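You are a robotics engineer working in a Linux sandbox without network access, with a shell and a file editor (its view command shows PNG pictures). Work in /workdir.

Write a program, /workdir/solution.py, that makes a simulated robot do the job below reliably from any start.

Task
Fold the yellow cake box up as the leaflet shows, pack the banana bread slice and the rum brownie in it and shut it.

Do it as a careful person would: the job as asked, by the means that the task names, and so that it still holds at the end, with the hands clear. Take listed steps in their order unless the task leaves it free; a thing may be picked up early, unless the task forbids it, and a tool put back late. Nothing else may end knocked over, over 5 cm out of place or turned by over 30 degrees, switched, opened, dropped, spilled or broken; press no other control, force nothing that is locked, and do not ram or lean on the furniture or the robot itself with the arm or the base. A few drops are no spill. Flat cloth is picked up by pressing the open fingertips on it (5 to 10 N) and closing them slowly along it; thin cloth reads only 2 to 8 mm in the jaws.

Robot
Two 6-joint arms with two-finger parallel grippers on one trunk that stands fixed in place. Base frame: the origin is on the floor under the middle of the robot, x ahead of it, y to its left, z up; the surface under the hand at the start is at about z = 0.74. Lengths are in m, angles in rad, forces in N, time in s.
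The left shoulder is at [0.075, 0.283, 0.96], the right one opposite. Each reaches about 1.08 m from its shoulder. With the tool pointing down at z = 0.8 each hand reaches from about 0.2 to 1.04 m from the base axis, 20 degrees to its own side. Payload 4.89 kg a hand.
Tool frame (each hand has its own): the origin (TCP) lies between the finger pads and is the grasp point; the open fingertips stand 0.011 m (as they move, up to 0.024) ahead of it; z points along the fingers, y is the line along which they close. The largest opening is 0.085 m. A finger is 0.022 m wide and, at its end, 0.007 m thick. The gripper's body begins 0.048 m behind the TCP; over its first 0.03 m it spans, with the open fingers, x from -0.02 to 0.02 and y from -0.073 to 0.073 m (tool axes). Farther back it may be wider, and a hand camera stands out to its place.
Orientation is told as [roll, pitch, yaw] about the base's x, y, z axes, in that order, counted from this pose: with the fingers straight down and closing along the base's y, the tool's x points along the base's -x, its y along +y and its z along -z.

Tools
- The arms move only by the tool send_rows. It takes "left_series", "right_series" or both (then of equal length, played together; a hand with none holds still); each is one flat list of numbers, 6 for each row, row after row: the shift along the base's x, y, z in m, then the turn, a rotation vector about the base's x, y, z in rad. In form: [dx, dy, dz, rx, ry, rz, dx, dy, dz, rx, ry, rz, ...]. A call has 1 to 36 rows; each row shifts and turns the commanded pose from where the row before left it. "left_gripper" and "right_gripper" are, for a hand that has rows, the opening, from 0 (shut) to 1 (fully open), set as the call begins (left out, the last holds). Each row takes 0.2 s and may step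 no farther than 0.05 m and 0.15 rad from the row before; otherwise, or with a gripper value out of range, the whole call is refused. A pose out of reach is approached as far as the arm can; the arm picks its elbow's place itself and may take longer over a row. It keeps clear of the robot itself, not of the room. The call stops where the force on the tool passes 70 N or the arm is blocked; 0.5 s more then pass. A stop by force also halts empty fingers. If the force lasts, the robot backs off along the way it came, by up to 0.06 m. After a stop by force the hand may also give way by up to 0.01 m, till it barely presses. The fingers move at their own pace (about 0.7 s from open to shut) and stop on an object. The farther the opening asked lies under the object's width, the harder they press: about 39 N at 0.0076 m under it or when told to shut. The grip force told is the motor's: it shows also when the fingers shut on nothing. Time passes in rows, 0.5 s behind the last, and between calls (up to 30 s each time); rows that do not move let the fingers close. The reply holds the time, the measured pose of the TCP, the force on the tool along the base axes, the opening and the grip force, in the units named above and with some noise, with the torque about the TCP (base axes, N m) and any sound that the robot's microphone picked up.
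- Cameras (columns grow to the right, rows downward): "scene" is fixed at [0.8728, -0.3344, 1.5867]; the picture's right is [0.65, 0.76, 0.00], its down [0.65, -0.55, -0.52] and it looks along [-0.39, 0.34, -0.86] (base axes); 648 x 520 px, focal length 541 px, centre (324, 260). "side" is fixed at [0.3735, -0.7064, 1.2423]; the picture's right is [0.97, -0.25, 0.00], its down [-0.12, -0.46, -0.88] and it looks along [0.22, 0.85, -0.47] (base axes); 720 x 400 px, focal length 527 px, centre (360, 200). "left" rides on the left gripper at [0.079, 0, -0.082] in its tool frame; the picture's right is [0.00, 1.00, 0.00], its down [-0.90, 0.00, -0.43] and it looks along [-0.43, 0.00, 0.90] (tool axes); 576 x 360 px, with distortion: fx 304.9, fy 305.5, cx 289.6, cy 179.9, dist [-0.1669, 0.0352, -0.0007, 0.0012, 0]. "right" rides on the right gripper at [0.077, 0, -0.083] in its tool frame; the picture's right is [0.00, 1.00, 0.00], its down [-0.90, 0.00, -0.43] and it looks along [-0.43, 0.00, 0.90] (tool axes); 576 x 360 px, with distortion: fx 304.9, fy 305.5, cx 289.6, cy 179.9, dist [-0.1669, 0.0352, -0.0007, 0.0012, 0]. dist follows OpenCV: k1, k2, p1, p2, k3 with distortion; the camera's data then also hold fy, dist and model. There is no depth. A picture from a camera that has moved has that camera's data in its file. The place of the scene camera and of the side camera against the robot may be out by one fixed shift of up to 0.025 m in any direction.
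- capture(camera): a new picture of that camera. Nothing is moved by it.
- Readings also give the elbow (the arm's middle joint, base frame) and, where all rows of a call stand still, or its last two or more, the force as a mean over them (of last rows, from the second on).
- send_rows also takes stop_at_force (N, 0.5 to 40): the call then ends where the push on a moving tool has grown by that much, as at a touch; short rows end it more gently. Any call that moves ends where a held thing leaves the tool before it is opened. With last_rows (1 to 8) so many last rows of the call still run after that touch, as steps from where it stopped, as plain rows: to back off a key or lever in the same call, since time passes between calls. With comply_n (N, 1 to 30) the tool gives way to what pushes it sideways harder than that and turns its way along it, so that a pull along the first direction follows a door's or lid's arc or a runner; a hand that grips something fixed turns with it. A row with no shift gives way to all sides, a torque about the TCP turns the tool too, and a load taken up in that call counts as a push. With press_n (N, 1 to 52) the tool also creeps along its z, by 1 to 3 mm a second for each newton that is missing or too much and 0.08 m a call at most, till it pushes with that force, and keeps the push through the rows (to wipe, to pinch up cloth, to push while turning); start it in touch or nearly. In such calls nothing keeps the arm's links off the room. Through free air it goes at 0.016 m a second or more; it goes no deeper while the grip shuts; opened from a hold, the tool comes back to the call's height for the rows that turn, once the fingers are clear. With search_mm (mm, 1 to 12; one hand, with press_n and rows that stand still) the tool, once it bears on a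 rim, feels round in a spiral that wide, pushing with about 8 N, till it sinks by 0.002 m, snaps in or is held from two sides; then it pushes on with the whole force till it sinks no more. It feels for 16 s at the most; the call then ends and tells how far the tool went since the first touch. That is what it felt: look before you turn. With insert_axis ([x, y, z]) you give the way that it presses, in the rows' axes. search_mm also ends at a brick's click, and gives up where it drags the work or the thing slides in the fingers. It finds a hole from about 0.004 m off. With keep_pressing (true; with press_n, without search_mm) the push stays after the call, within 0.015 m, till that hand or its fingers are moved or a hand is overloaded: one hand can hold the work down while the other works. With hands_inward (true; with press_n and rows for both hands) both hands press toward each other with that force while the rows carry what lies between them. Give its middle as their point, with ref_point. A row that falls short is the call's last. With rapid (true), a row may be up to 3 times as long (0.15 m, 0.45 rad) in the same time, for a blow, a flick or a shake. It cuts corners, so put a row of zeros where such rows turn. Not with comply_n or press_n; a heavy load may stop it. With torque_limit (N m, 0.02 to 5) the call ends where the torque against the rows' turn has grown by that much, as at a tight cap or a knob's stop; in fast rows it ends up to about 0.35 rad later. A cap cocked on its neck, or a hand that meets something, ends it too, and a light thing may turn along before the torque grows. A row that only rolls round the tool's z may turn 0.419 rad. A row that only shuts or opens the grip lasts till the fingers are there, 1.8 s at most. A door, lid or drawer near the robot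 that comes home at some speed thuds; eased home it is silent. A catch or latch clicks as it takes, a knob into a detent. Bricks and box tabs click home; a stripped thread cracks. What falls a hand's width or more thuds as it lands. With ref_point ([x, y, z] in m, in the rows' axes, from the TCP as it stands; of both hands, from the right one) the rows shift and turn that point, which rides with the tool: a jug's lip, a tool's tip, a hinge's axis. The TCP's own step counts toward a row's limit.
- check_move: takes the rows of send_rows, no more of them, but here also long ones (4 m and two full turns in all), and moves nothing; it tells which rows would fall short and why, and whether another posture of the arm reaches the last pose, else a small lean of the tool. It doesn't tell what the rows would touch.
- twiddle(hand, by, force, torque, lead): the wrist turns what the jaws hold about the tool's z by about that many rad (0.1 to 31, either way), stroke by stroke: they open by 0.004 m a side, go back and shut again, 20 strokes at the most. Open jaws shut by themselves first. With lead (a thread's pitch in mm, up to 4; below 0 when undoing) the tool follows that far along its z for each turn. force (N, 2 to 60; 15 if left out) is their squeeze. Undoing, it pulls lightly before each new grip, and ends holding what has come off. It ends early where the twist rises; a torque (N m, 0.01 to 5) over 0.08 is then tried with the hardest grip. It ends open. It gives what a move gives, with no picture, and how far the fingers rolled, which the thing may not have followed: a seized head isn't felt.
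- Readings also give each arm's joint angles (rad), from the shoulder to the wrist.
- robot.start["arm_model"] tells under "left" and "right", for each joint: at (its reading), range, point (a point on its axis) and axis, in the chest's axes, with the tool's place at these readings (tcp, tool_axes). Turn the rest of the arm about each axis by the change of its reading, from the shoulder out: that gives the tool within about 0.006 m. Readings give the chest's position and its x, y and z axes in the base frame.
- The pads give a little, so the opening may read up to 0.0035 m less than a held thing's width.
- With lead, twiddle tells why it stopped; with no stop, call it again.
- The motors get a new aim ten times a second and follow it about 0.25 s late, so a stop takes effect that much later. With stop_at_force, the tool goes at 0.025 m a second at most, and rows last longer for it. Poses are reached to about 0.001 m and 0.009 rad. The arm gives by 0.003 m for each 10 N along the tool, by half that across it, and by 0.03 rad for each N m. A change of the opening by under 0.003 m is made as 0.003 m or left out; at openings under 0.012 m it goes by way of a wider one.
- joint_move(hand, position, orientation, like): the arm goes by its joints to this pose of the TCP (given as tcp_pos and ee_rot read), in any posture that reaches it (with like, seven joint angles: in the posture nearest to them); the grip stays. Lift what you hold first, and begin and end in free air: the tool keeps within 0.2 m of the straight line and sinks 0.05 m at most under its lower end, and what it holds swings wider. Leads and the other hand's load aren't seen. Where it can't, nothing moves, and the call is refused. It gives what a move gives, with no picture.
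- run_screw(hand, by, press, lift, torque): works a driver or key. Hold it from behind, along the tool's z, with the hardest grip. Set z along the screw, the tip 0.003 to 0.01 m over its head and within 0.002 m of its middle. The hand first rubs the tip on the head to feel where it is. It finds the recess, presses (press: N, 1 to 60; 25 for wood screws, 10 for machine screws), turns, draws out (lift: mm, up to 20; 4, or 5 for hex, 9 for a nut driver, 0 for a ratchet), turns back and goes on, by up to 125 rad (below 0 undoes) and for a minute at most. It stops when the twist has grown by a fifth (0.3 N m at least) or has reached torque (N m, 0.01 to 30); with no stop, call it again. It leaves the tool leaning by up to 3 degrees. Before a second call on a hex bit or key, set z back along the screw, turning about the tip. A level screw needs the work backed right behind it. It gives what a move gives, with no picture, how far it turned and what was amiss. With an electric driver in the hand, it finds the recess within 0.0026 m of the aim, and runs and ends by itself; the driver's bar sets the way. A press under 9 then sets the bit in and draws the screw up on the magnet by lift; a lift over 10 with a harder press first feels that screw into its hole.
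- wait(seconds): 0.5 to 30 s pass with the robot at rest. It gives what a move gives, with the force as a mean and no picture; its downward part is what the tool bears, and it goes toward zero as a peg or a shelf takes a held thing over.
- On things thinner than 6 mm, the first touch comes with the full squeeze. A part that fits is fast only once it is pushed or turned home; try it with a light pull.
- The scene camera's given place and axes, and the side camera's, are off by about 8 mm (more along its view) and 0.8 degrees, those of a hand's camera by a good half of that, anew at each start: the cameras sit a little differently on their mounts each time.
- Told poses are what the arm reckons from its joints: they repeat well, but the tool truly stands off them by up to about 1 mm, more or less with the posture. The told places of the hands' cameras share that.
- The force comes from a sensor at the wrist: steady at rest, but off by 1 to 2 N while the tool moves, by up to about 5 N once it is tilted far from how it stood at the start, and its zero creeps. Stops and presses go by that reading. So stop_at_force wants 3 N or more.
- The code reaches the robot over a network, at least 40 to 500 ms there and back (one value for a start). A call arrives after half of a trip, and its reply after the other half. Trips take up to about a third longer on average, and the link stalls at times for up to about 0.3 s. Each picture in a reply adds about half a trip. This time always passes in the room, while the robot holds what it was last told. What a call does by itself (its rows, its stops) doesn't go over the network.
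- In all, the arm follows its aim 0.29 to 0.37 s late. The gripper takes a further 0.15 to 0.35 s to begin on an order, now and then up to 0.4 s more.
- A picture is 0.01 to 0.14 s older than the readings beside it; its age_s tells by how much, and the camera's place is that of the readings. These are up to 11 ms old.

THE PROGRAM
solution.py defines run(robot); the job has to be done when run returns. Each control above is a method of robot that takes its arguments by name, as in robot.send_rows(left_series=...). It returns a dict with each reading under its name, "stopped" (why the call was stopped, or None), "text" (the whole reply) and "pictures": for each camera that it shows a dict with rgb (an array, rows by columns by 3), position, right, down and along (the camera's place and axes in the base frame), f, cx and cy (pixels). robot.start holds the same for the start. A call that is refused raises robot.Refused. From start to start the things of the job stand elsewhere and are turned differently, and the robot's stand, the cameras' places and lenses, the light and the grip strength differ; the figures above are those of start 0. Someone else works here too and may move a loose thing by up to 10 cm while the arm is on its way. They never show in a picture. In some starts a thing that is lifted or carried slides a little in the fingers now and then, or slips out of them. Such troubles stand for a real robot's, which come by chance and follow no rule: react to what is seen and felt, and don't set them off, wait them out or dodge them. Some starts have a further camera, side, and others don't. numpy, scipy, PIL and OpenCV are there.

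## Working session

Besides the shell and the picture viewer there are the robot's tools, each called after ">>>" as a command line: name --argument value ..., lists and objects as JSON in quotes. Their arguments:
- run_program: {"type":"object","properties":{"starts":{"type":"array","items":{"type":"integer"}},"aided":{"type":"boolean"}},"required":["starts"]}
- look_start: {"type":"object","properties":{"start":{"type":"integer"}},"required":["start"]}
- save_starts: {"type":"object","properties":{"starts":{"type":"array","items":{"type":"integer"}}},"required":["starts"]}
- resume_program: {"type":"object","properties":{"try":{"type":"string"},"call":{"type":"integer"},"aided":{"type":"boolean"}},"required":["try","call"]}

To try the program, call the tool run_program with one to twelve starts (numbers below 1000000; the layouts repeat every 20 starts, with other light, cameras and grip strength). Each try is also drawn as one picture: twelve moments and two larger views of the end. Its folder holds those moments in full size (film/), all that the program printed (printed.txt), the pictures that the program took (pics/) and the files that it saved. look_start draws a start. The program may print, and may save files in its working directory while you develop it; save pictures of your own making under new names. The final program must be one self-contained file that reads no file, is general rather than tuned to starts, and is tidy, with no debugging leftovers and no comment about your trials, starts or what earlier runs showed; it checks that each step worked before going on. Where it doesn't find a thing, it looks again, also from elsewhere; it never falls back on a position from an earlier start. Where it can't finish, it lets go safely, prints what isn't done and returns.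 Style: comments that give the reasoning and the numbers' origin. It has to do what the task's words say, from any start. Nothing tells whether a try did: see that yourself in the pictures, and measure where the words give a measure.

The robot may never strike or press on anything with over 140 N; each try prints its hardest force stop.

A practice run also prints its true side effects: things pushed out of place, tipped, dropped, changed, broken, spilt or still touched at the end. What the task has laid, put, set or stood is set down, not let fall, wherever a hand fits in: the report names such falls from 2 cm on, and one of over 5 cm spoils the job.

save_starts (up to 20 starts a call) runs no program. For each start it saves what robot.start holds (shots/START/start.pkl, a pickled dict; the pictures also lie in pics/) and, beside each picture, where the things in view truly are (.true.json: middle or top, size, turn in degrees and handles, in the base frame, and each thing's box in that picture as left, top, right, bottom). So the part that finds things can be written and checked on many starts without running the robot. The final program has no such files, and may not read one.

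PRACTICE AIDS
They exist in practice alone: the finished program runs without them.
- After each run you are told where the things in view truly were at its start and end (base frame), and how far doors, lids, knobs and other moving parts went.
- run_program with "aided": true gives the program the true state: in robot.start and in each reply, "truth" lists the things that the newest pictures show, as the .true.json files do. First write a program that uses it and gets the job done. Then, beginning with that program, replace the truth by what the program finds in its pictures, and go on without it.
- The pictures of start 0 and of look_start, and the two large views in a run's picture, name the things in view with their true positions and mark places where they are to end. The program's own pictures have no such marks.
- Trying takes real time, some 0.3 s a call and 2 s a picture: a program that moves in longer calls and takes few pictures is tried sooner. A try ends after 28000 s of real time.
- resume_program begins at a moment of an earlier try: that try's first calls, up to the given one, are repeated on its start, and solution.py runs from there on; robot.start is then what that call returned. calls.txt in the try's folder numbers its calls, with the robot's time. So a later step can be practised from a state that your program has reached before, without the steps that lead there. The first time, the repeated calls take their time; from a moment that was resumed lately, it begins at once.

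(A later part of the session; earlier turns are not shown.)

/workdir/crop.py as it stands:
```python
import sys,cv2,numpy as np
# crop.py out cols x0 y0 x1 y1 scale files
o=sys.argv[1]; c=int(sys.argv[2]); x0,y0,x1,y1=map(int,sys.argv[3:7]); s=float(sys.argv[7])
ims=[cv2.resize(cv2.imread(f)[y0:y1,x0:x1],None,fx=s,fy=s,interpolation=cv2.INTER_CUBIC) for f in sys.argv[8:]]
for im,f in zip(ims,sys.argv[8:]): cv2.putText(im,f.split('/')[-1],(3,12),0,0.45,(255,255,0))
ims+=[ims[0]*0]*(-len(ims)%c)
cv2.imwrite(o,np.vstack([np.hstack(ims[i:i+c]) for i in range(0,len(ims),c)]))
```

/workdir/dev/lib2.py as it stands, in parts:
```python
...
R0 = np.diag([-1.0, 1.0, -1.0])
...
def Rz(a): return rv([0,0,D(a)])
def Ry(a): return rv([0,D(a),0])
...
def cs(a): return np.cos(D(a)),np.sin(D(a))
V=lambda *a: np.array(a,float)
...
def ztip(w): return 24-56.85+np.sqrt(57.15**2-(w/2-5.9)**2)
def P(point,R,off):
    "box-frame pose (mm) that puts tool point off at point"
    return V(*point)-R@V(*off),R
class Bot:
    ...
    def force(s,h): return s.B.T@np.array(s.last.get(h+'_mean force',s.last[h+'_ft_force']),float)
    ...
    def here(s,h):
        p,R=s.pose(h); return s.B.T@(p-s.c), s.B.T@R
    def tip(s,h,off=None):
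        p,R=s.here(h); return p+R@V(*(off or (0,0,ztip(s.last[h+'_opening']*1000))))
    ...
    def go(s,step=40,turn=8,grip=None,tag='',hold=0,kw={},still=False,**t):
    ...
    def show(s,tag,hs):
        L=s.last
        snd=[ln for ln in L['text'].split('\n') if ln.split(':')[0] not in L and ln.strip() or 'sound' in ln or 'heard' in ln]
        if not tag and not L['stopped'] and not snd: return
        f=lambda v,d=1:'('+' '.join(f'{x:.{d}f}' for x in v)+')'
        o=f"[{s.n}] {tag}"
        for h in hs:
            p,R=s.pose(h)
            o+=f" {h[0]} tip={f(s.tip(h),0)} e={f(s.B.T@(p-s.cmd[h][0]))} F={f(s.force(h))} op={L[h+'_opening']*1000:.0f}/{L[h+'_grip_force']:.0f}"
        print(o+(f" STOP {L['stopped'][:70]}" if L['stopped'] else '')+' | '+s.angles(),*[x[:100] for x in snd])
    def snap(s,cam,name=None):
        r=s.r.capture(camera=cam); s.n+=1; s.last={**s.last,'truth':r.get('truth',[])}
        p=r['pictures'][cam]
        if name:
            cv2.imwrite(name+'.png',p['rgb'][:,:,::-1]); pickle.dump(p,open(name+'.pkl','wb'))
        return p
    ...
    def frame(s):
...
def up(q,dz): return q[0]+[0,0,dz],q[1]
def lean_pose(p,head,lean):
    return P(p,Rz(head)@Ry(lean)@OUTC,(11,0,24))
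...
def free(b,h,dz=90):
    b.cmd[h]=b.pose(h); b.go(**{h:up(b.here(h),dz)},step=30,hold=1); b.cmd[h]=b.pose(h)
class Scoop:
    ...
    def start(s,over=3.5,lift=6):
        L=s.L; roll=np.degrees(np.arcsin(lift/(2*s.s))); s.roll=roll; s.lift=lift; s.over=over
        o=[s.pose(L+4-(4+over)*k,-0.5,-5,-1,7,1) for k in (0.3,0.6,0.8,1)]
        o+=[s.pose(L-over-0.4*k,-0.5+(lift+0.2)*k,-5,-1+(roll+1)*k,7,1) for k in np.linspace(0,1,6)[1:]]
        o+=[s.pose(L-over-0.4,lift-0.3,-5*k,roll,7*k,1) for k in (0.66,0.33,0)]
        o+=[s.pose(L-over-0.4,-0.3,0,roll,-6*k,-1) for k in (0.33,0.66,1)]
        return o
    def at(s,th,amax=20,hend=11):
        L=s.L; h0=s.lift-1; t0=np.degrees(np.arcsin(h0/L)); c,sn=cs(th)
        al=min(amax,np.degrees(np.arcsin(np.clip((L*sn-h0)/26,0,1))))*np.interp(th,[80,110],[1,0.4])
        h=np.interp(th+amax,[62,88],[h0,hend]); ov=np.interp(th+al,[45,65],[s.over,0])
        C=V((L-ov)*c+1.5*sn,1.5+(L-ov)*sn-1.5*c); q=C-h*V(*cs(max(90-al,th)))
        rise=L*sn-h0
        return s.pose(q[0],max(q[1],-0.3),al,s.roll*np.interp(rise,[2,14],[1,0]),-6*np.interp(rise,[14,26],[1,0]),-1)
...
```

View /workdir/runs/025_start7/side2.png

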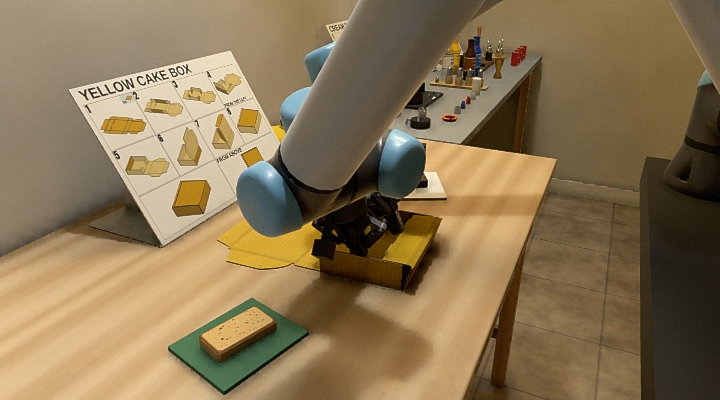

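View /workdir/v/leaf0.png

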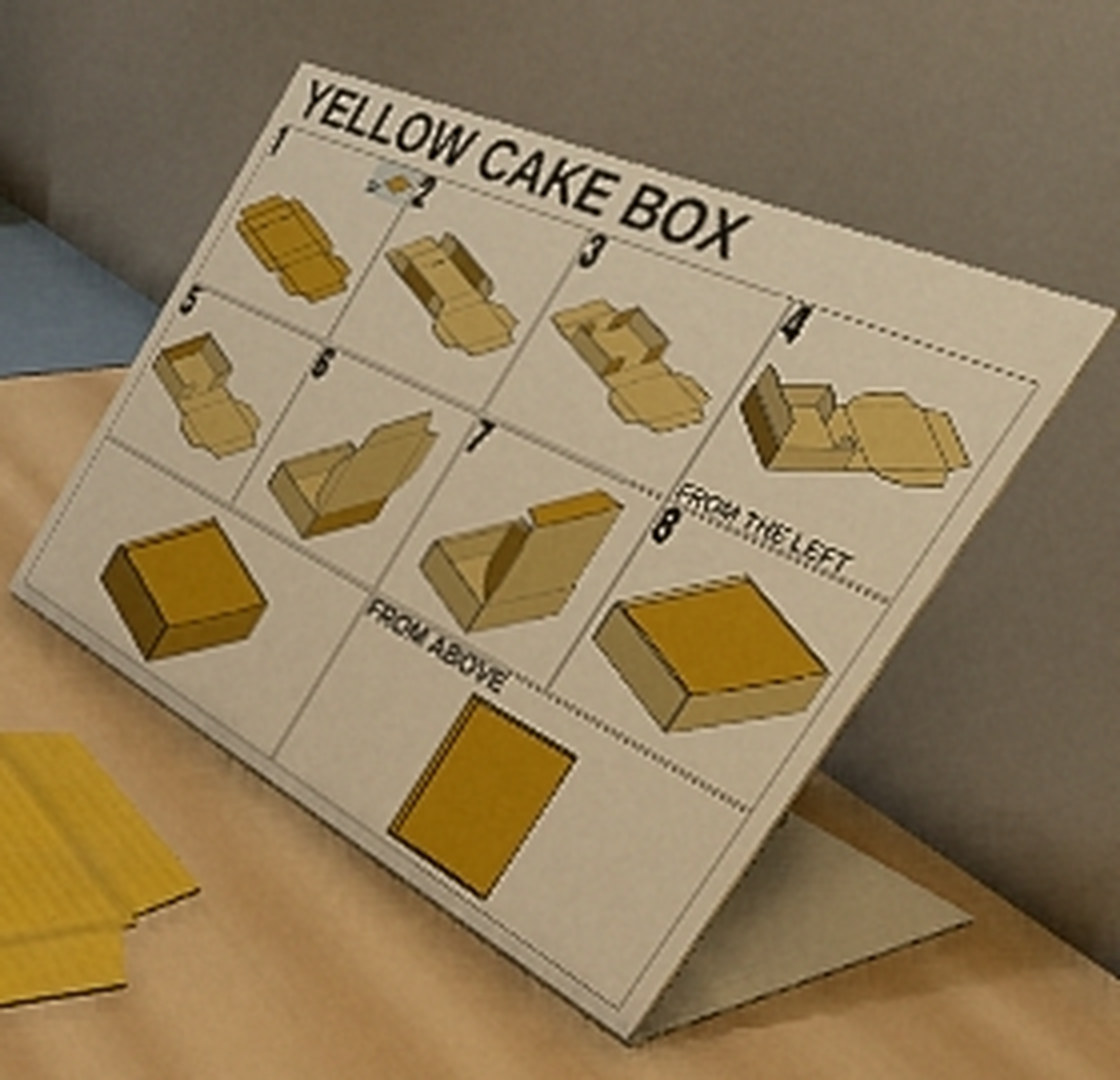

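View /workdir/v/blank.png

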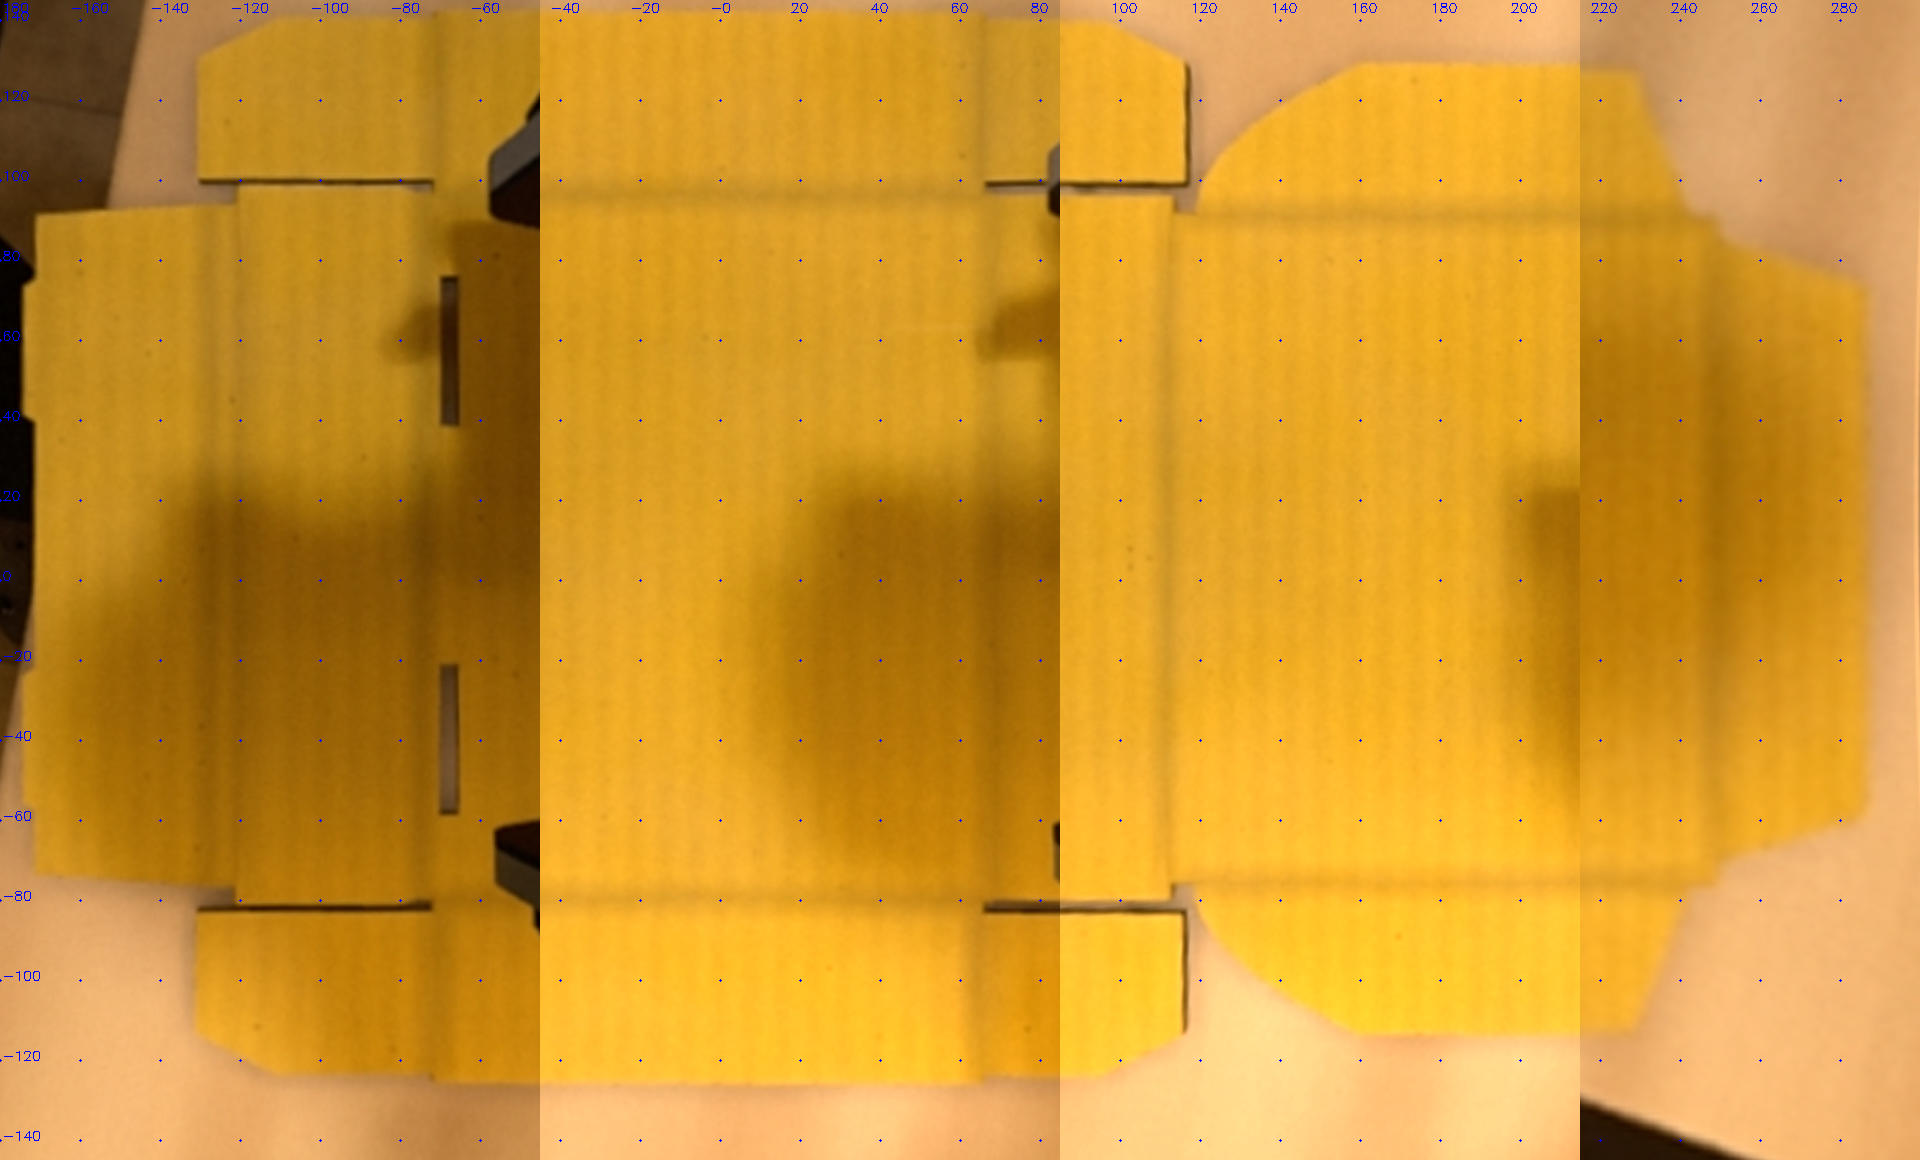

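```bash
cd /workdir && python3 crop.py v/a.png 1 290 170 470 310 6 runs/025_start7/side2.png && ls runs/025_start7/film
```

```text
00_324s.png
01_324s.png
02_324s.png
03_343s.png
04_343s.png
05_343s.png
06_343s.png
07_343s.png
08_343s.png
09_350s.png
10_350s.png
11_350s.png
```

View /workdir/v/a.png

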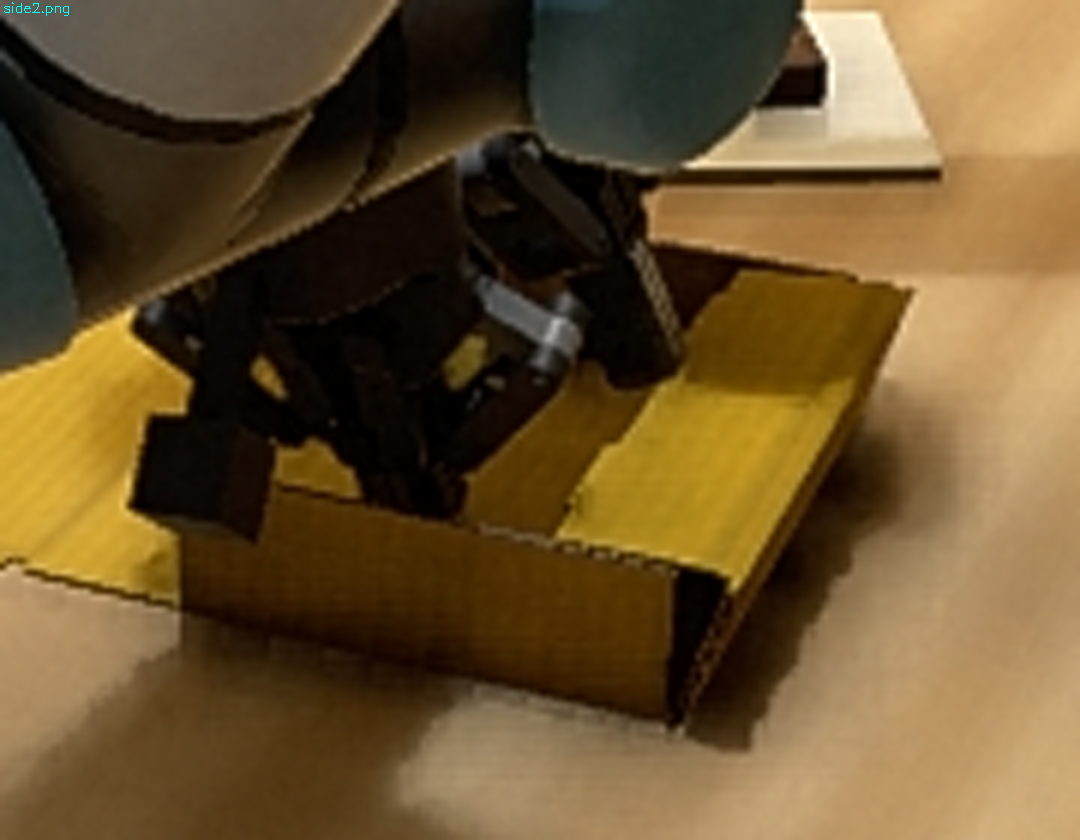

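```bash
cd /workdir
cat > dev/e14.py <<'E'
def u(a): return V(-cs(a)[0],cs(a)[1])
FH=V(-71.5,1.5)
def Yp(p,g,w,fin=0,Y=-5):
    "closing along box x; fin=+1 outer tip, -1 inner tip; g lean toward the robot"
    return P((p[0],Y,p[1]),Ry(-g)@Rz(90)@R0,(0,fin*w/2,ztip(w)))
def fork(f,a,back=0): return Yp(FH+52.3*u(f)+(8+back)*u(a),90-a,5)
def onIW(f,wt,iw,d): return FH+45.2*u(f)+6.6*u(f+wt)+d*u(f+wt+iw)+1.5*u(f+wt+iw-90)
def run(robot):
    b=Bot(robot); b.snap('side'); b.frame()
    S=Scoop(180,(-71.5,0,0),93.5,w=30); S.start(); S.O[1]=b.tip('right')[1]
    b.go(right=[S.at(t) for t in np.linspace(88,36,8)[1:]],hold=1,tag='down')
    q=b.here('right'); b.go(right=[(q[0]+[-25,0,0],q[1]),(q[0]+[-30,0,70],q[1])],tag='off')
    b.go(right=[fork(45,45,70)],grip={'right':50},tag='turn')
    b.go(right=[fork(45,45)],step=15,hold=2,tag='in')
    b.go(right=[fork(45,45)],grip={'right':5},hold=6,tag='shut')
    b.snap('side','s1')
    for f,a in ((40,65),(30,85),(20,100),(14,114)):
        f0,a0=getattr(b,'fa',(45,45)); b.fa=(f,a)
        b.go(right=[fork(f0+(f-f0)*k,a0+(a-a0)*k) for k in (0.25,0.5,0.75,1)],hold=2,tag=f'f{f} a{a}')
    b.snap('side','s2')
    b.go(right=[fork(14+(40-14)*k,114+(92-114)*k) for k in (0.25,0.5,0.75,1)],hold=2,tag='back')
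    b.go(right=[fork(40,92)],grip={'right':45},hold=4,tag='open')
    b.go(right=[fork(40,92,50)],hold=2,tag='out')
    b.snap('side','s3')
E
cat dev/lib2.py dev/e14.py > solution.py; cat runs/017_start7/solution.py | tail -25; sed -n 95,110p runs/017_start7/calls.txt | cut -c1-150
```

```text
    b.go(**{h:st[:4]},hold=2,tag='push'); b.go(**{h:st[4:9]},hold=2,tag='lift'); b.go(**{h:st[9:]},hold=2,tag='swap')
    return np.degrees(np.arcsin((S.lift-1)/S.L))
def ear(b,h,ex,end=155,wait=0,z=14,d=34,r=14):
    sg=SG[h]; R=Rz(90*sg)@OUTC
    def q(f):
        c,s=cs(f); return P((ex*(68.2+d*c+r*s),sg*(88-d*s+r*c),z),R,(0,0,24))
    b.go(**{h:[up(q(-28),60),q(-28)]},grip={h:0},step=25)
    b.go(**{h:[q(f) for f in np.linspace(-28,end,20)[1:]]},hold=2,tag='ear')
    if wait: b.last={**b.last,**b.r.wait(seconds=wait)}
    b.go(**{h:[q(f) for f in np.linspace(end,55,6)[1:]]+[up(q(55),60)]},hold=1,step=25,tag='rel')
def run(robot):
    b=Bot(robot); b.snap('scene'); b.snap('side'); b.frame()
    free(b,'left',60)
    ear(b,'left',-1); ear(b,'left',1,160,12)
    free(b,'right')
    b.go(right=P((0,-150,130),Rz(-90)@OUTC,(0,0,24)),left=up(lean_pose((0,25,3),90,22),120))
    hold(b,'left',0,25,22)
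    ear(b,'right',1,160,12); ear(b,'right',-1)
    b.snap('side','side1')
    S=Scoop(180,(-71.5,0,0),93.5,w=30)
    b.go(right=up(S.near(0),110),grip={'right':30})
    t=scoop(b,'right',S)
    for e in (15,30,45,60,80,95):
        b.go(right=S.arc(t,e),hold=2,tag=f'arc{e}'); t=e
    b.snap('side','side2'); b.snap('scene','scene2')
95 312.9 s send_rows
96 314.9 s send_rows
97 317.1 s send_rows
98 319.4 s send_rows
99 322.6 s send_rows
100 326.2 s send_rows
101 328.9 s send_rows
102 331.3 s send_rows
103 334.1 s send_rows
104 336.5 s send_rows
105 336.6 s capture
106 336.9 s capture
```

```bash
cd /workdir && sed -i 's/np.linspace(88,36,8)/np.linspace(95,36,9)/; s/; S.O\[1\]=b.tip(.right.)\[1\]//' dev/e14.py && cat dev/lib2.py dev/e14.py > solution.py
```

```text
(no output)
```

>>> resume_program --try "017_start7" --call 106 --aided true

```text
start 7: the program ran to its end; ended at 365 s after 16 calls; force stops 0; side effects: cake box is still touched; picture: runs/026_start7/film.png
truly, at the start (base frame, m): yellow cake box middle [0.56, -0.007, 0.741], turned -87.0 degrees; banana bread slice middle [0.641, 0.279, 0.757], turned -108.0 degrees; yellow cake box inside top [0.562, -0.006, 0.743], turned -87.0 degrees; rum brownie middle [0.61, -0.298, 0.758], turned 121.0 degrees; white cake board middle [0.61, -0.298, 0.744], turned 117.0 degrees; yellow cake box right back ear middle [0.659, -0.111, 0.741], turned to 0.0 degrees (shut 90.0, open 0.0); yellow cake box right side middle [0.566, -0.116, 0.741], turned to 0.0 degrees (shut 90.0, open 0.0); yellow cake box right lid wing middle [0.751, -0.096, 0.741], turned to 0.0 degrees (shut 90.0, open 0.0); yellow cake box right front ear middle [0.469, -0.12, 0.741], turned to -0.0 degrees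 (shut 90.0, open 0.0); yellow cake box left side middle [0.555, 0.102, 0.741], turned to 0.0 degrees (shut 90.0, open 0.0); yellow cake box left front ear middle [0.458, 0.098, 0.741], turned to -0.0 degrees (shut 90.0, open 0.0); yellow cake box left back ear middle [0.649, 0.107, 0.741], turned to 0.0 degrees (shut 90.0, open 0.0); green cake board middle [0.641, 0.279, 0.744], turned -104.0 degrees; yellow cake box back wall middle [0.655, -0.002, 0.741], turned to -0.0 degrees (shut 90.0, open 0.0); yellow cake box front wall middle [0.466, -0.011, 0.741], turned to -0.0 degrees (shut 90.0, open 0.0); yellow cake box lid middle [0.743, 0.002, 0.741], turned to 0.0 degrees (shut 90.0, open 0.0)
truly, at the end (base frame, m): yellow cake box middle [0.565, -0.006, 0.741], turned -87.0 degrees; banana bread slice middle [0.641, 0.279, 0.757], turned -108.0 degrees; yellow cake box inside top [0.567, -0.006, 0.743], turned -87.0 degrees; rum brownie middle [0.61, -0.298, 0.758], turned 121.0 degrees; yellow cake box inner wall middle [0.452, -0.012, 0.799], turned to 36.6 degrees (shut 90.0, open 0.0); yellow cake box left side middle [0.56, 0.087, 0.763], turned to 72.2 degrees (shut 90.0, open 0.0); yellow cake box left back ear middle [0.628, 0.066, 0.771], turned to 93.3 degrees (shut 90.0, open 0.0); yellow cake box wall top middle [0.458, -0.012, 0.775], turned to 1.4 degrees (shut 90.0, open 0.0); yellow cake box left front ear middle [0.488, 0.056, 0.772], turned to 79.5 degrees (shut 90.0, open 0.0); yellow cake box front wall middle [0.477, -0.011, 0.757], turned to 42.9 degrees (shut 90.0, open 0.0); yellow cake box back wall middle [0.659, -0.001, 0.742], turned to 0.0 degrees (shut 90.0, open 0.0); yellow cake box right back ear middle [0.635, -0.07, 0.77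], turned to 93.5 degrees (shut 90.0, open 0.0); yellow cake box right front ear middle [0.495, -0.075, 0.771], turned to 78.7 degrees (shut 90.0, open 0.0); yellow cake box right side middle [0.57, -0.099, 0.763], turned to 74.8 degrees (shut 90.0, open 0.0); yellow cake box lid middle [0.748, 0.004, 0.742], turned to -0.0 degrees (shut 90.0, open 0.0); yellow cake box left lid wing middle [0.745, 0.103, 0.742], turned to 0.0 degrees (shut 90.0, open 0.0)
truly, parts that move: yellow cake box right back ear turns from 90 (shut) to 0 (open) degrees: 0 at the start, 0 to 93.5 on the way, 93.5 at the end; yellow cake box right side turns from 90 (shut) to 0 (open) degrees: 0 at the start, 0 to 74.8 on the way, 74.8 at the end; yellow cake box right lid wing turns from 90 (shut) to 0 (open) degrees: 0 at the start, 0 to 0 on the way, 0 at the end; yellow cake box right front ear turns from 90 (shut) to 0 (open) degrees: -0 at the start, -0 to 89.1 on the way, 78.7 at the end; yellow cake box left side turns from 90 (shut) to 0 (open) degrees: 0 at the start, 0 to 72.2 on the way, 72.2 at the end; yellow cake box left front ear turns from 90 (shut) to 0 (open) degrees: -0 at the start, -0 to 89.1 on the way, 79.5 at the end; yellow cake box left back ear turns from 90 (shut) to 0 (open) degrees: 0 at the start, 0 to 93.3 on the way, 93.3 at the end; yellow cake box back wall turns from 90 (shut) to 0 (open) degrees: -0 at the start, -0 to -0 on the way, 0 at the end
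frame [565.3  -6.  740. ] 3.1
[2] down r tip=(-155 -0 46) e=(0.1 -0.4 -0.3) F=(2.8 0.0 -1.1) op=30/0 | FW=45 IW=1 LBE=93 LFE=80 LS=72 RBE=94 RFE=79 RS=75 WT=1
[3] off r tip=(-185 -0 116) e=(0.1 0.3 0.0) F=(1.7 -0.1 -0.7) op=30/0 | 
[4] turn r tip=(-165 -6 97) e=(0.4 -0.8 1.3) F=(2.6 1.5 -2.1) op=50/0 | 
[5] in r tip=(-116 -6 48) e=(0.5 -1.4 1.2) F=(2.9 1.1 -3.5) op=50/0 | 
[6] shut r tip=(-114 -6 45) e=(0.6 -0.6 0.6) F=(2.1 2.5 -3.0) op=3/2 | FW=46 IW=-1 WT=-0
[8] f40 a65 r tip=(-114 -6 44) e=(0.7 -1.0 1.4) F=(3.9 0.8 -2.1) op=5/4 | FW=44 IW=9 WT=7
[9] f30 a85 r tip=(-117 -6 39) e=(0.3 -0.9 3.0) F=(-0.3 -1.3 5.1) op=6/5 | FW=34 IW=31 WT=14
[10] f20 a100 r tip=(-118 -6 30) e=(0.8 -0.6 2.9) F=(-0.3 -0.1 5.8) op=5/4 | FW=25 IW=58
[11] f14 a114 r tip=(-119 -5 26) e=(0.3 -0.2 4.8) F=(-4.3 -1.4 7.5) op=5/3 STOP stopped in row 6 (right hand): the held thing left the tool; the comma | FW=27 IW=72 WT=10
[13] back r tip=(-111 -5 41) e=(0.4 -0.2 -2.6) F=(5.3 0.5 -4.0) op=5/4 | FW=44 IW=42 WT=2
[14] open r tip=(-111 -5 43) e=(0.1 -0.3 -2.9) F=(1.1 -0.3 0.1) op=45/0 | IW=37
[15] out r tip=(-110 -5 97) e=(-0.4 -0.1 2.0) F=(0.7 -0.9 0.6) op=45/0 |
```

```bash
cd /workdir && python3 crop.py v/a.png 3 290 110 530 330 2.6 runs/026_start7/s1.png runs/026_start7/s2.png runs/026_start7/s3.png; cat runs/026_start7/calls.txt | tail -18 | cut -c1-100
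```

```text
105 336.6 s capture
106 336.9 s capture
107 337.1 s capture
108 339.8 s send_rows
109 341.3 s send_rows
110 344.5 s send_rows
111 346.7 s send_rows
112 349.4 s send_rows
113 349.6 s capture
114 351.7 s send_rows
115 353.7 s send_rows
116 355.6 s send_rows
117 357.6 s send_rows
118 357.8 s capture
119 359.9 s send_rows
120 363.1 s send_rows
121 364.6 s send_rows
122 364.8 s capture
```

View /workdir/v/a.png

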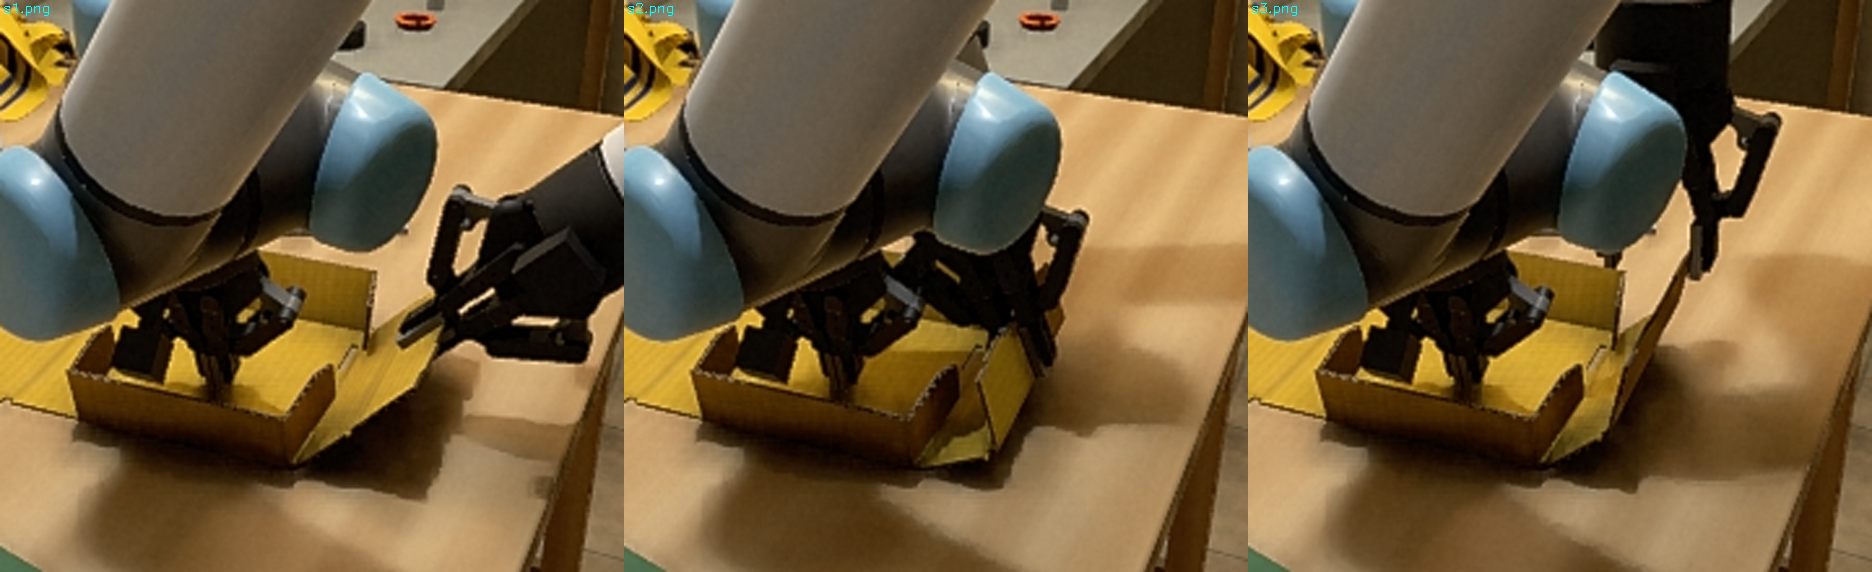

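```bash
cd /workdir && python3 - <<'E'
s=open('dev/lib2.py').read()
s=s.replace("{L['stopped'][:70]}","{L['stopped'][:170]}")
s+='''def u(a): return V(-cs(a)[0],cs(a)[1])
FH=V(-71.5,1.5)
def Yp(p,g,w,fin=0,Y=-5):
    "closing along box x; fin=+1 outer tip, -1 inner tip; g lean toward the robot"
    return P((p[0],Y,p[1]),Ry(-g)@Rz(90)@R0,(0,fin*w/2,ztip(w)))
def fork(f,a,back=0): return Yp(FH+52.3*u(f)+(8+back)*u(a),90-a,5)
def onIW(f,wt,iw,d): return FH+45.2*u(f)+6.6*u(f+wt)+d*u(f+wt+iw)+1.5*u(f+wt+iw-90)
'''
open('dev/lib2.py','w').write(s)
E
cat > dev/e15.py <<'E'
def run(robot):
    b=Bot(robot); b.snap('side'); b.frame()
    b.fa=(20,100)
    for f,a in ((18,112),(18,122),(20,130)):
        f0,a0=b.fa; b.fa=(f,a)
        b.go(right=[fork(f0+(f-f0)*k,a0+(a-a0)*k) for k in (0.33,0.66,1)],hold=2,tag=f'f{f} a{a}')
    b.snap('side','s1')
    b.go(right=[fork(20+(42-20)*k,130+(92-130)*k) for k in np.linspace(0,1,7)[1:]],hold=2,tag='back')
    b.go(right=[fork(42,92)],grip={'right':45},hold=4,tag='open')
    b.go(right=[fork(42,92,55)],hold=1,tag='out')
    w=45
    I=lambda f,wt,iw,g,d=34: Yp(onIW(f,wt,iw,d),g,w,-1)
    q=I(30,0,45,45)
    b.go(right=[up(q,40),q],hold=1,tag='behind')
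    for f,wt,iw,g in ((45,0,50,45),(58,2,56,45),(70,4,62,43),(80,6,68,40),(88,8,72,35),(89,12,88,22),(89,25,90,8)):
        b.go(right=I(f,wt,iw,g),step=5,turn=4,hold=2,tag=f'{f},{wt},{iw}')
        if np.linalg.norm(b.force('right'))>35: break
    b.snap('side','s2')
E
cat dev/lib2.py dev/e15.py > solution.py
```

```text
(no output)
```

>>> resume_program --try "026_start7" --call 116 --aided true

```text
start 7: the program ran to its end; ended at 387 s after 17 calls; force stops 0; side effects: cake box is still touched; cake box roll is still touched; cake box inner is still touched; picture: runs/027_start7/film.png
truly, at the start (base frame, m): yellow cake box middle [0.56, -0.007, 0.741], turned -87.0 degrees; banana bread slice middle [0.641, 0.279, 0.757], turned -108.0 degrees; yellow cake box inside top [0.562, -0.006, 0.743], turned -87.0 degrees; rum brownie middle [0.61, -0.298, 0.758], turned 121.0 degrees; white cake board middle [0.61, -0.298, 0.744], turned 117.0 degrees; yellow cake box right back ear middle [0.659, -0.111, 0.741], turned to 0.0 degrees (shut 90.0, open 0.0); yellow cake box right side middle [0.566, -0.116, 0.741], turned to 0.0 degrees (shut 90.0, open 0.0); yellow cake box right lid wing middle [0.751, -0.096, 0.741], turned to 0.0 degrees (shut 90.0, open 0.0); yellow cake box right front ear middle [0.469, -0.12, 0.741], turned to -0.0 degrees (shut 90.0, open 0.0); yellow cake box left side middle [0.555, 0.102, 0.741], turned to 0.0 degrees (shut 90.0, open 0.0); yellow cake box left front ear middle [0.458, 0.098, 0.741], turned to -0.0 degrees (shut 90.0, open 0.0); yellow cake box left back ear middle [0.649, 0.107, 0.741], turned to 0.0 degrees (shut 90.0, open 0.0); green cake board middle [0.641, 0.279, 0.744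], turned -104.0 degrees; yellow cake box back wall middle [0.655, -0.002, 0.741], turned to -0.0 degrees (shut 90.0, open 0.0); yellow cake box front wall middle [0.466, -0.011, 0.741], turned to -0.0 degrees (shut 90.0, open 0.0); yellow cake box lid middle [0.743, 0.002, 0.741], turned to 0.0 degrees (shut 90.0, open 0.0)
truly, at the end (base frame, m): yellow cake box middle [0.568, -0.005, 0.741], turned -85.0 degrees; banana bread slice middle [0.641, 0.279, 0.757], turned -108.0 degrees; yellow cake box inside top [0.57, -0.004, 0.743], turned -85.0 degrees; rum brownie middle [0.61, -0.298, 0.758], turned 121.0 degrees; yellow cake box inner wall middle [0.501, -0.01, 0.798], turned to 83.9 degrees (shut 90.0, open 0.0); yellow cake box wall top middle [0.481, -0.012, 0.787], turned to 5.5 degrees (shut 90.0, open 0.0); yellow cake box front wall middle [0.49, -0.011, 0.763], turned to 70.8 degrees (shut 90.0, open 0.0); yellow cake box right front ear middle [0.502, -0.075, 0.771], turned to 83.2 degrees (shut 90.0, open 0.0); yellow cake box left side middle [0.561, 0.088, 0.763], turned to 72.7 degrees (shut 90.0, open 0.0); yellow cake box left front ear middle [0.492, 0.055, 0.771], turned to 83.0 degrees (shut 90.0, open 0.0); yellow cake box left back ear middle [0.629, 0.069, 0.77], turned to 93.3 degrees (shut 90.0, open 0.0); yellow cake box back wall middle [0.662, 0.003, 0.741], turned to 0.0 degrees (shut 90.0, open 0.0); yellow cake box right back ear middle [0.64, -0.067, 0.77], turned to 93.5 degrees (shut 90.0, open 0.0); yellow cake box right side middle [0.576, -0.097, 0.763], turned to 74.4 degrees (shut 90.0, open 0.0); yellow cake box lid middle [0.751, 0.01, 0.742], turned to -0.0 degrees (shut 90.0, open 0.0); yellow cake box left lid wing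 middle [0.746, 0.109, 0.742], turned to 0.0 degrees (shut 90.0, open 0.0)
truly, parts that move: yellow cake box right back ear turns from 90 (shut) to 0 (open) degrees: 0 at the start, 0 to 93.5 on the way, 93.5 at the end; yellow cake box right side turns from 90 (shut) to 0 (open) degrees: 0 at the start, 0 to 74.8 on the way, 74.4 at the end; yellow cake box right lid wing turns from 90 (shut) to 0 (open) degrees: 0 at the start, 0 to 0 on the way, 0 at the end; yellow cake box right front ear turns from 90 (shut) to 0 (open) degrees: -0 at the start, -0 to 89.1 on the way, 83.2 at the end; yellow cake box left side turns from 90 (shut) to 0 (open) degrees: 0 at the start, 0 to 72.7 on the way, 72.7 at the end; yellow cake box left front ear turns from 90 (shut) to 0 (open) degrees: -0 at the start, -0 to 89.1 on the way, 83 at the end; yellow cake box left back ear turns from 90 (shut) to 0 (open) degrees: 0 at the start, 0 to 93.3 on the way, 93.3 at the end; yellow cake box back wall turns from 90 (shut) to 0 (open) degrees: -0 at the start, -0 to -0 on the way, 0 at the end
frame [565.2  -6.2 740. ] 3.18
[2] f18 a112 r tip=(-118 -5 26) e=(-0.4 0.1 1.2) F=(-4.7 -0.1 7.5) op=5/3 STOP stopped in row 5 (right hand): the held thing left the tool; the commanded pose is now the measured one | FW=27 IW=70 LBE=93 LFE=80 LS=72 RBE=94 RFE=79 RS=75 WT=10
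[3] f18 a122 r tip=(-118 -5 25) e=(-1.5 -0.4 1.0) F=(-9.6 -4.0 11.5) op=5/2 | FW=25 IW=83
[4] f20 a130 r tip=(-116 -4 29) e=(-2.7 -0.0 4.8) F=(-19.1 -6.8 21.2) op=4/3 | FW=29 WT=9
[6] back r tip=(-109 -5 43) e=(0.9 -0.3 -1.4) F=(3.7 -0.4 -1.7) op=4/2 | FW=44 IW=45 WT=1
[7] open r tip=(-110 -5 46) e=(-0.0 0.1 -0.9) F=(1.0 -0.6 0.5) op=45/0 | 
[8] out r tip=(-109 -6 101) e=(-0.5 -0.5 -0.3) F=(0.4 -0.2 0.3) op=45/0 | 
[9] behind r tip=(-142 -5 44) e=(0.0 0.0 0.4) F=(3.9 1.2 -1.9) op=45/0 | 
[10] 45,0,50 r tip=(-122 -4 57) e=(0.0 0.4 0.3) F=(1.9 1.7 -3.2) op=45/0 | FW=50
[11] 58,2,56 r tip=(-101 -5 61) e=(0.3 -0.3 0.0) F=(2.0 1.7 -2.9) op=45/0 | FW=64 IW=49 RFE=81 WT=2
[12] 70,4,62 r tip=(-82 -5 62) e=(-0.5 -0.1 2.2) F=(-1.8 -0.8 1.3) op=46/2 | FW=69 IW=58 LFE=82 RFE=82 WT=4
[13] 80,6,68 r tip=(-71 -5 55) e=(-3.7 -0.0 0.5) F=(-13.9 -1.0 7.0) op=48/8 | FW=68 IW=77
[14] 88,8,72 r tip=(-64 -5 50) e=(-5.9 0.2 0.5) F=(-20.0 -3.5 8.6) op=49/13 | FW=70 IW=87 WT=0 box=[ 3.  1. -1.],1,0
[15] 89,12,88 r tip=(-63 -4 41) e=(-4.5 0.6 -0.1) F=(-15.4 -2.9 8.7) op=49/9 | IW=89 LFE=83 box=[ 3.  1. -1.],2,0
[16] 89,25,90 r tip=(-65 -5 36) e=(-4.5 0.5 -1.4) F=(-16.0 -1.8 5.2) op=49/6 | IW=84 WT=6 box=[ 3.  1. -1.],2,0
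```

```bash
cd /workdir && python3 crop.py v/a.png 2 290 130 510 310 4 runs/027_start7/s1.png runs/027_start7/s2.png
```

```text
(no output)
```

View /workdir/v/a.png

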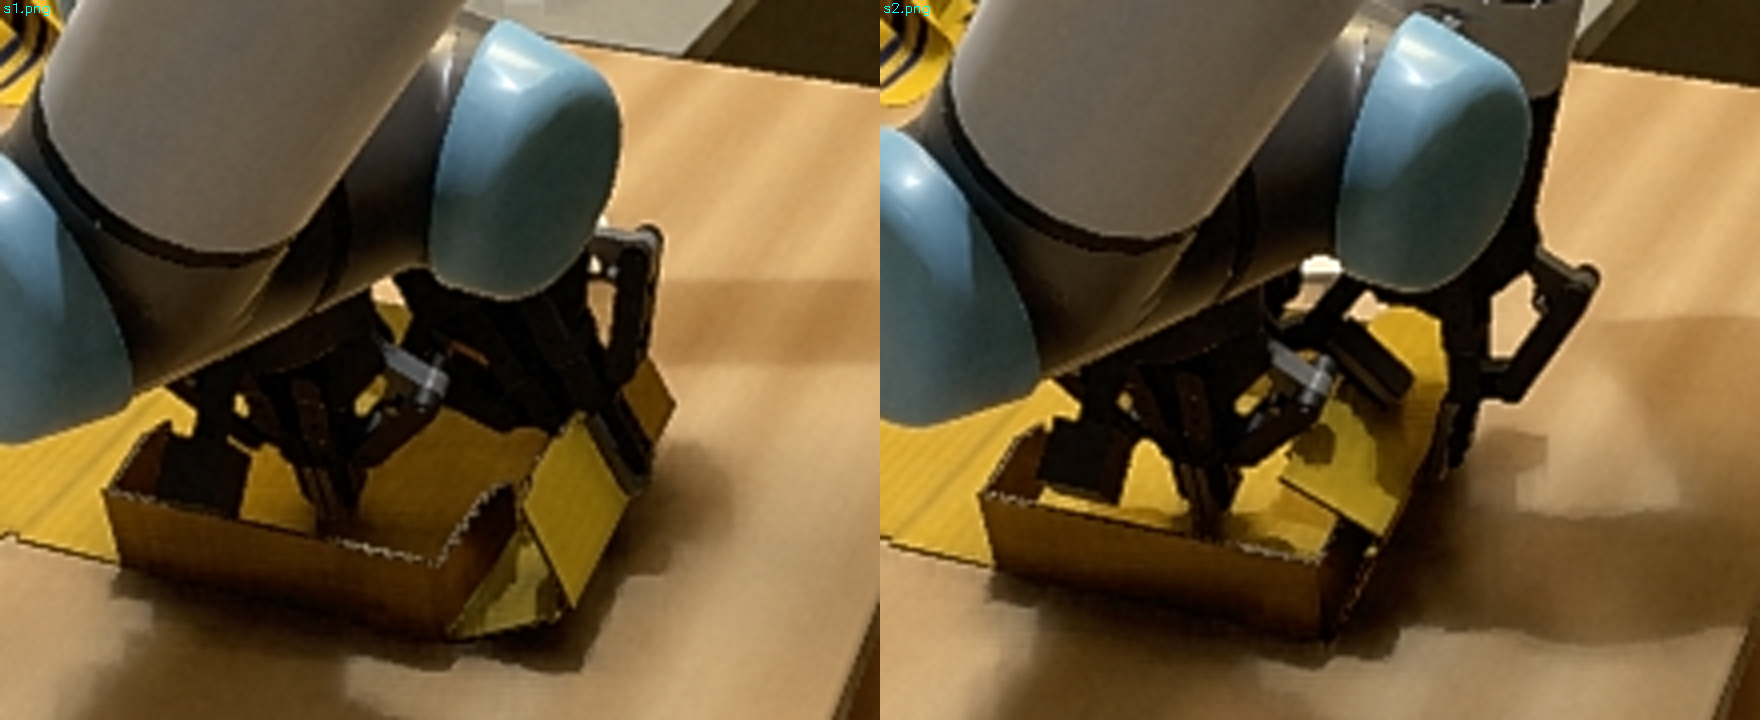

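```bash
cd /workdir && cat > dev/e16.py <<'E'
def run(robot):
    b=Bot(robot); b.snap('side'); b.frame()
    S=Scoop(180,(-71.5,0,0),93.5,w=30); S.start()
    b.go(right=[S.at(t) for t in np.linspace(95,36,9)[1:]],hold=1)
    q=b.here('right'); b.go(right=[(q[0]+[-25,0,0],q[1]),(q[0]+[-30,0,70],q[1])])
    free(b,'left',20)
    q=lean_pose((30,12,3),90,25)
    b.go(left=up(q,10)); b.go(left=up(q,-1),step=4)
    b.go(left=up(q,-1),hold=6,tag='hold',kw=dict(press_n=25,keep_pressing=True,insert_axis=[0,0,-1]),still=True)
    b.go(right=[fork(45,45,70)],grip={'right':50})
    b.go(right=[fork(45,45)],step=15,hold=2)
    b.go(right=[fork(45,45)],grip={'right':5},hold=6,tag='shut')
    b.fa=(45,45)
    for f,a in ((30,85),(18,105),(14,115),(14,122)):
        f0,a0=b.fa; b.fa=(f,a)
        b.go(right=[fork(f0+(f-f0)*k,a0+(a-a0)*k) for k in (0.25,0.5,0.75,1)],hold=2,tag=f'f{f} a{a}')
    b.snap('side','s1')
    b.go(right=[fork(14+(42-14)*k,122+(92-122)*k) for k in np.linspace(0,1,7)[1:]],hold=2,tag='back')
    b.go(right=[fork(42,92)],grip={'right':45},hold=4,tag='open')
    b.go(right=[fork(42,92,55)],hold=1,tag='out')
    w=45
    I=lambda f,wt,iw,g,d=34: Yp(onIW(f,wt,iw,d),g,w,-1)
    q=I(30,0,45,45)
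    b.go(right=[up(q,40),q],hold=1,tag='behind')
    for f,wt,iw,g in ((45,0,50,45),(58,2,56,45),(70,4,62,43),(80,6,68,40),(88,8,72,35),(89,12,88,22),(89,25,90,8)):
        b.go(right=I(f,wt,iw,g),step=5,turn=4,hold=2,tag=f'{f},{wt},{iw}')
        if np.linalg.norm(b.force('right'))>35: break
    b.snap('side','s2')
E
cat dev/lib2.py dev/e16.py > solution.py
```

```text
(no output)
```

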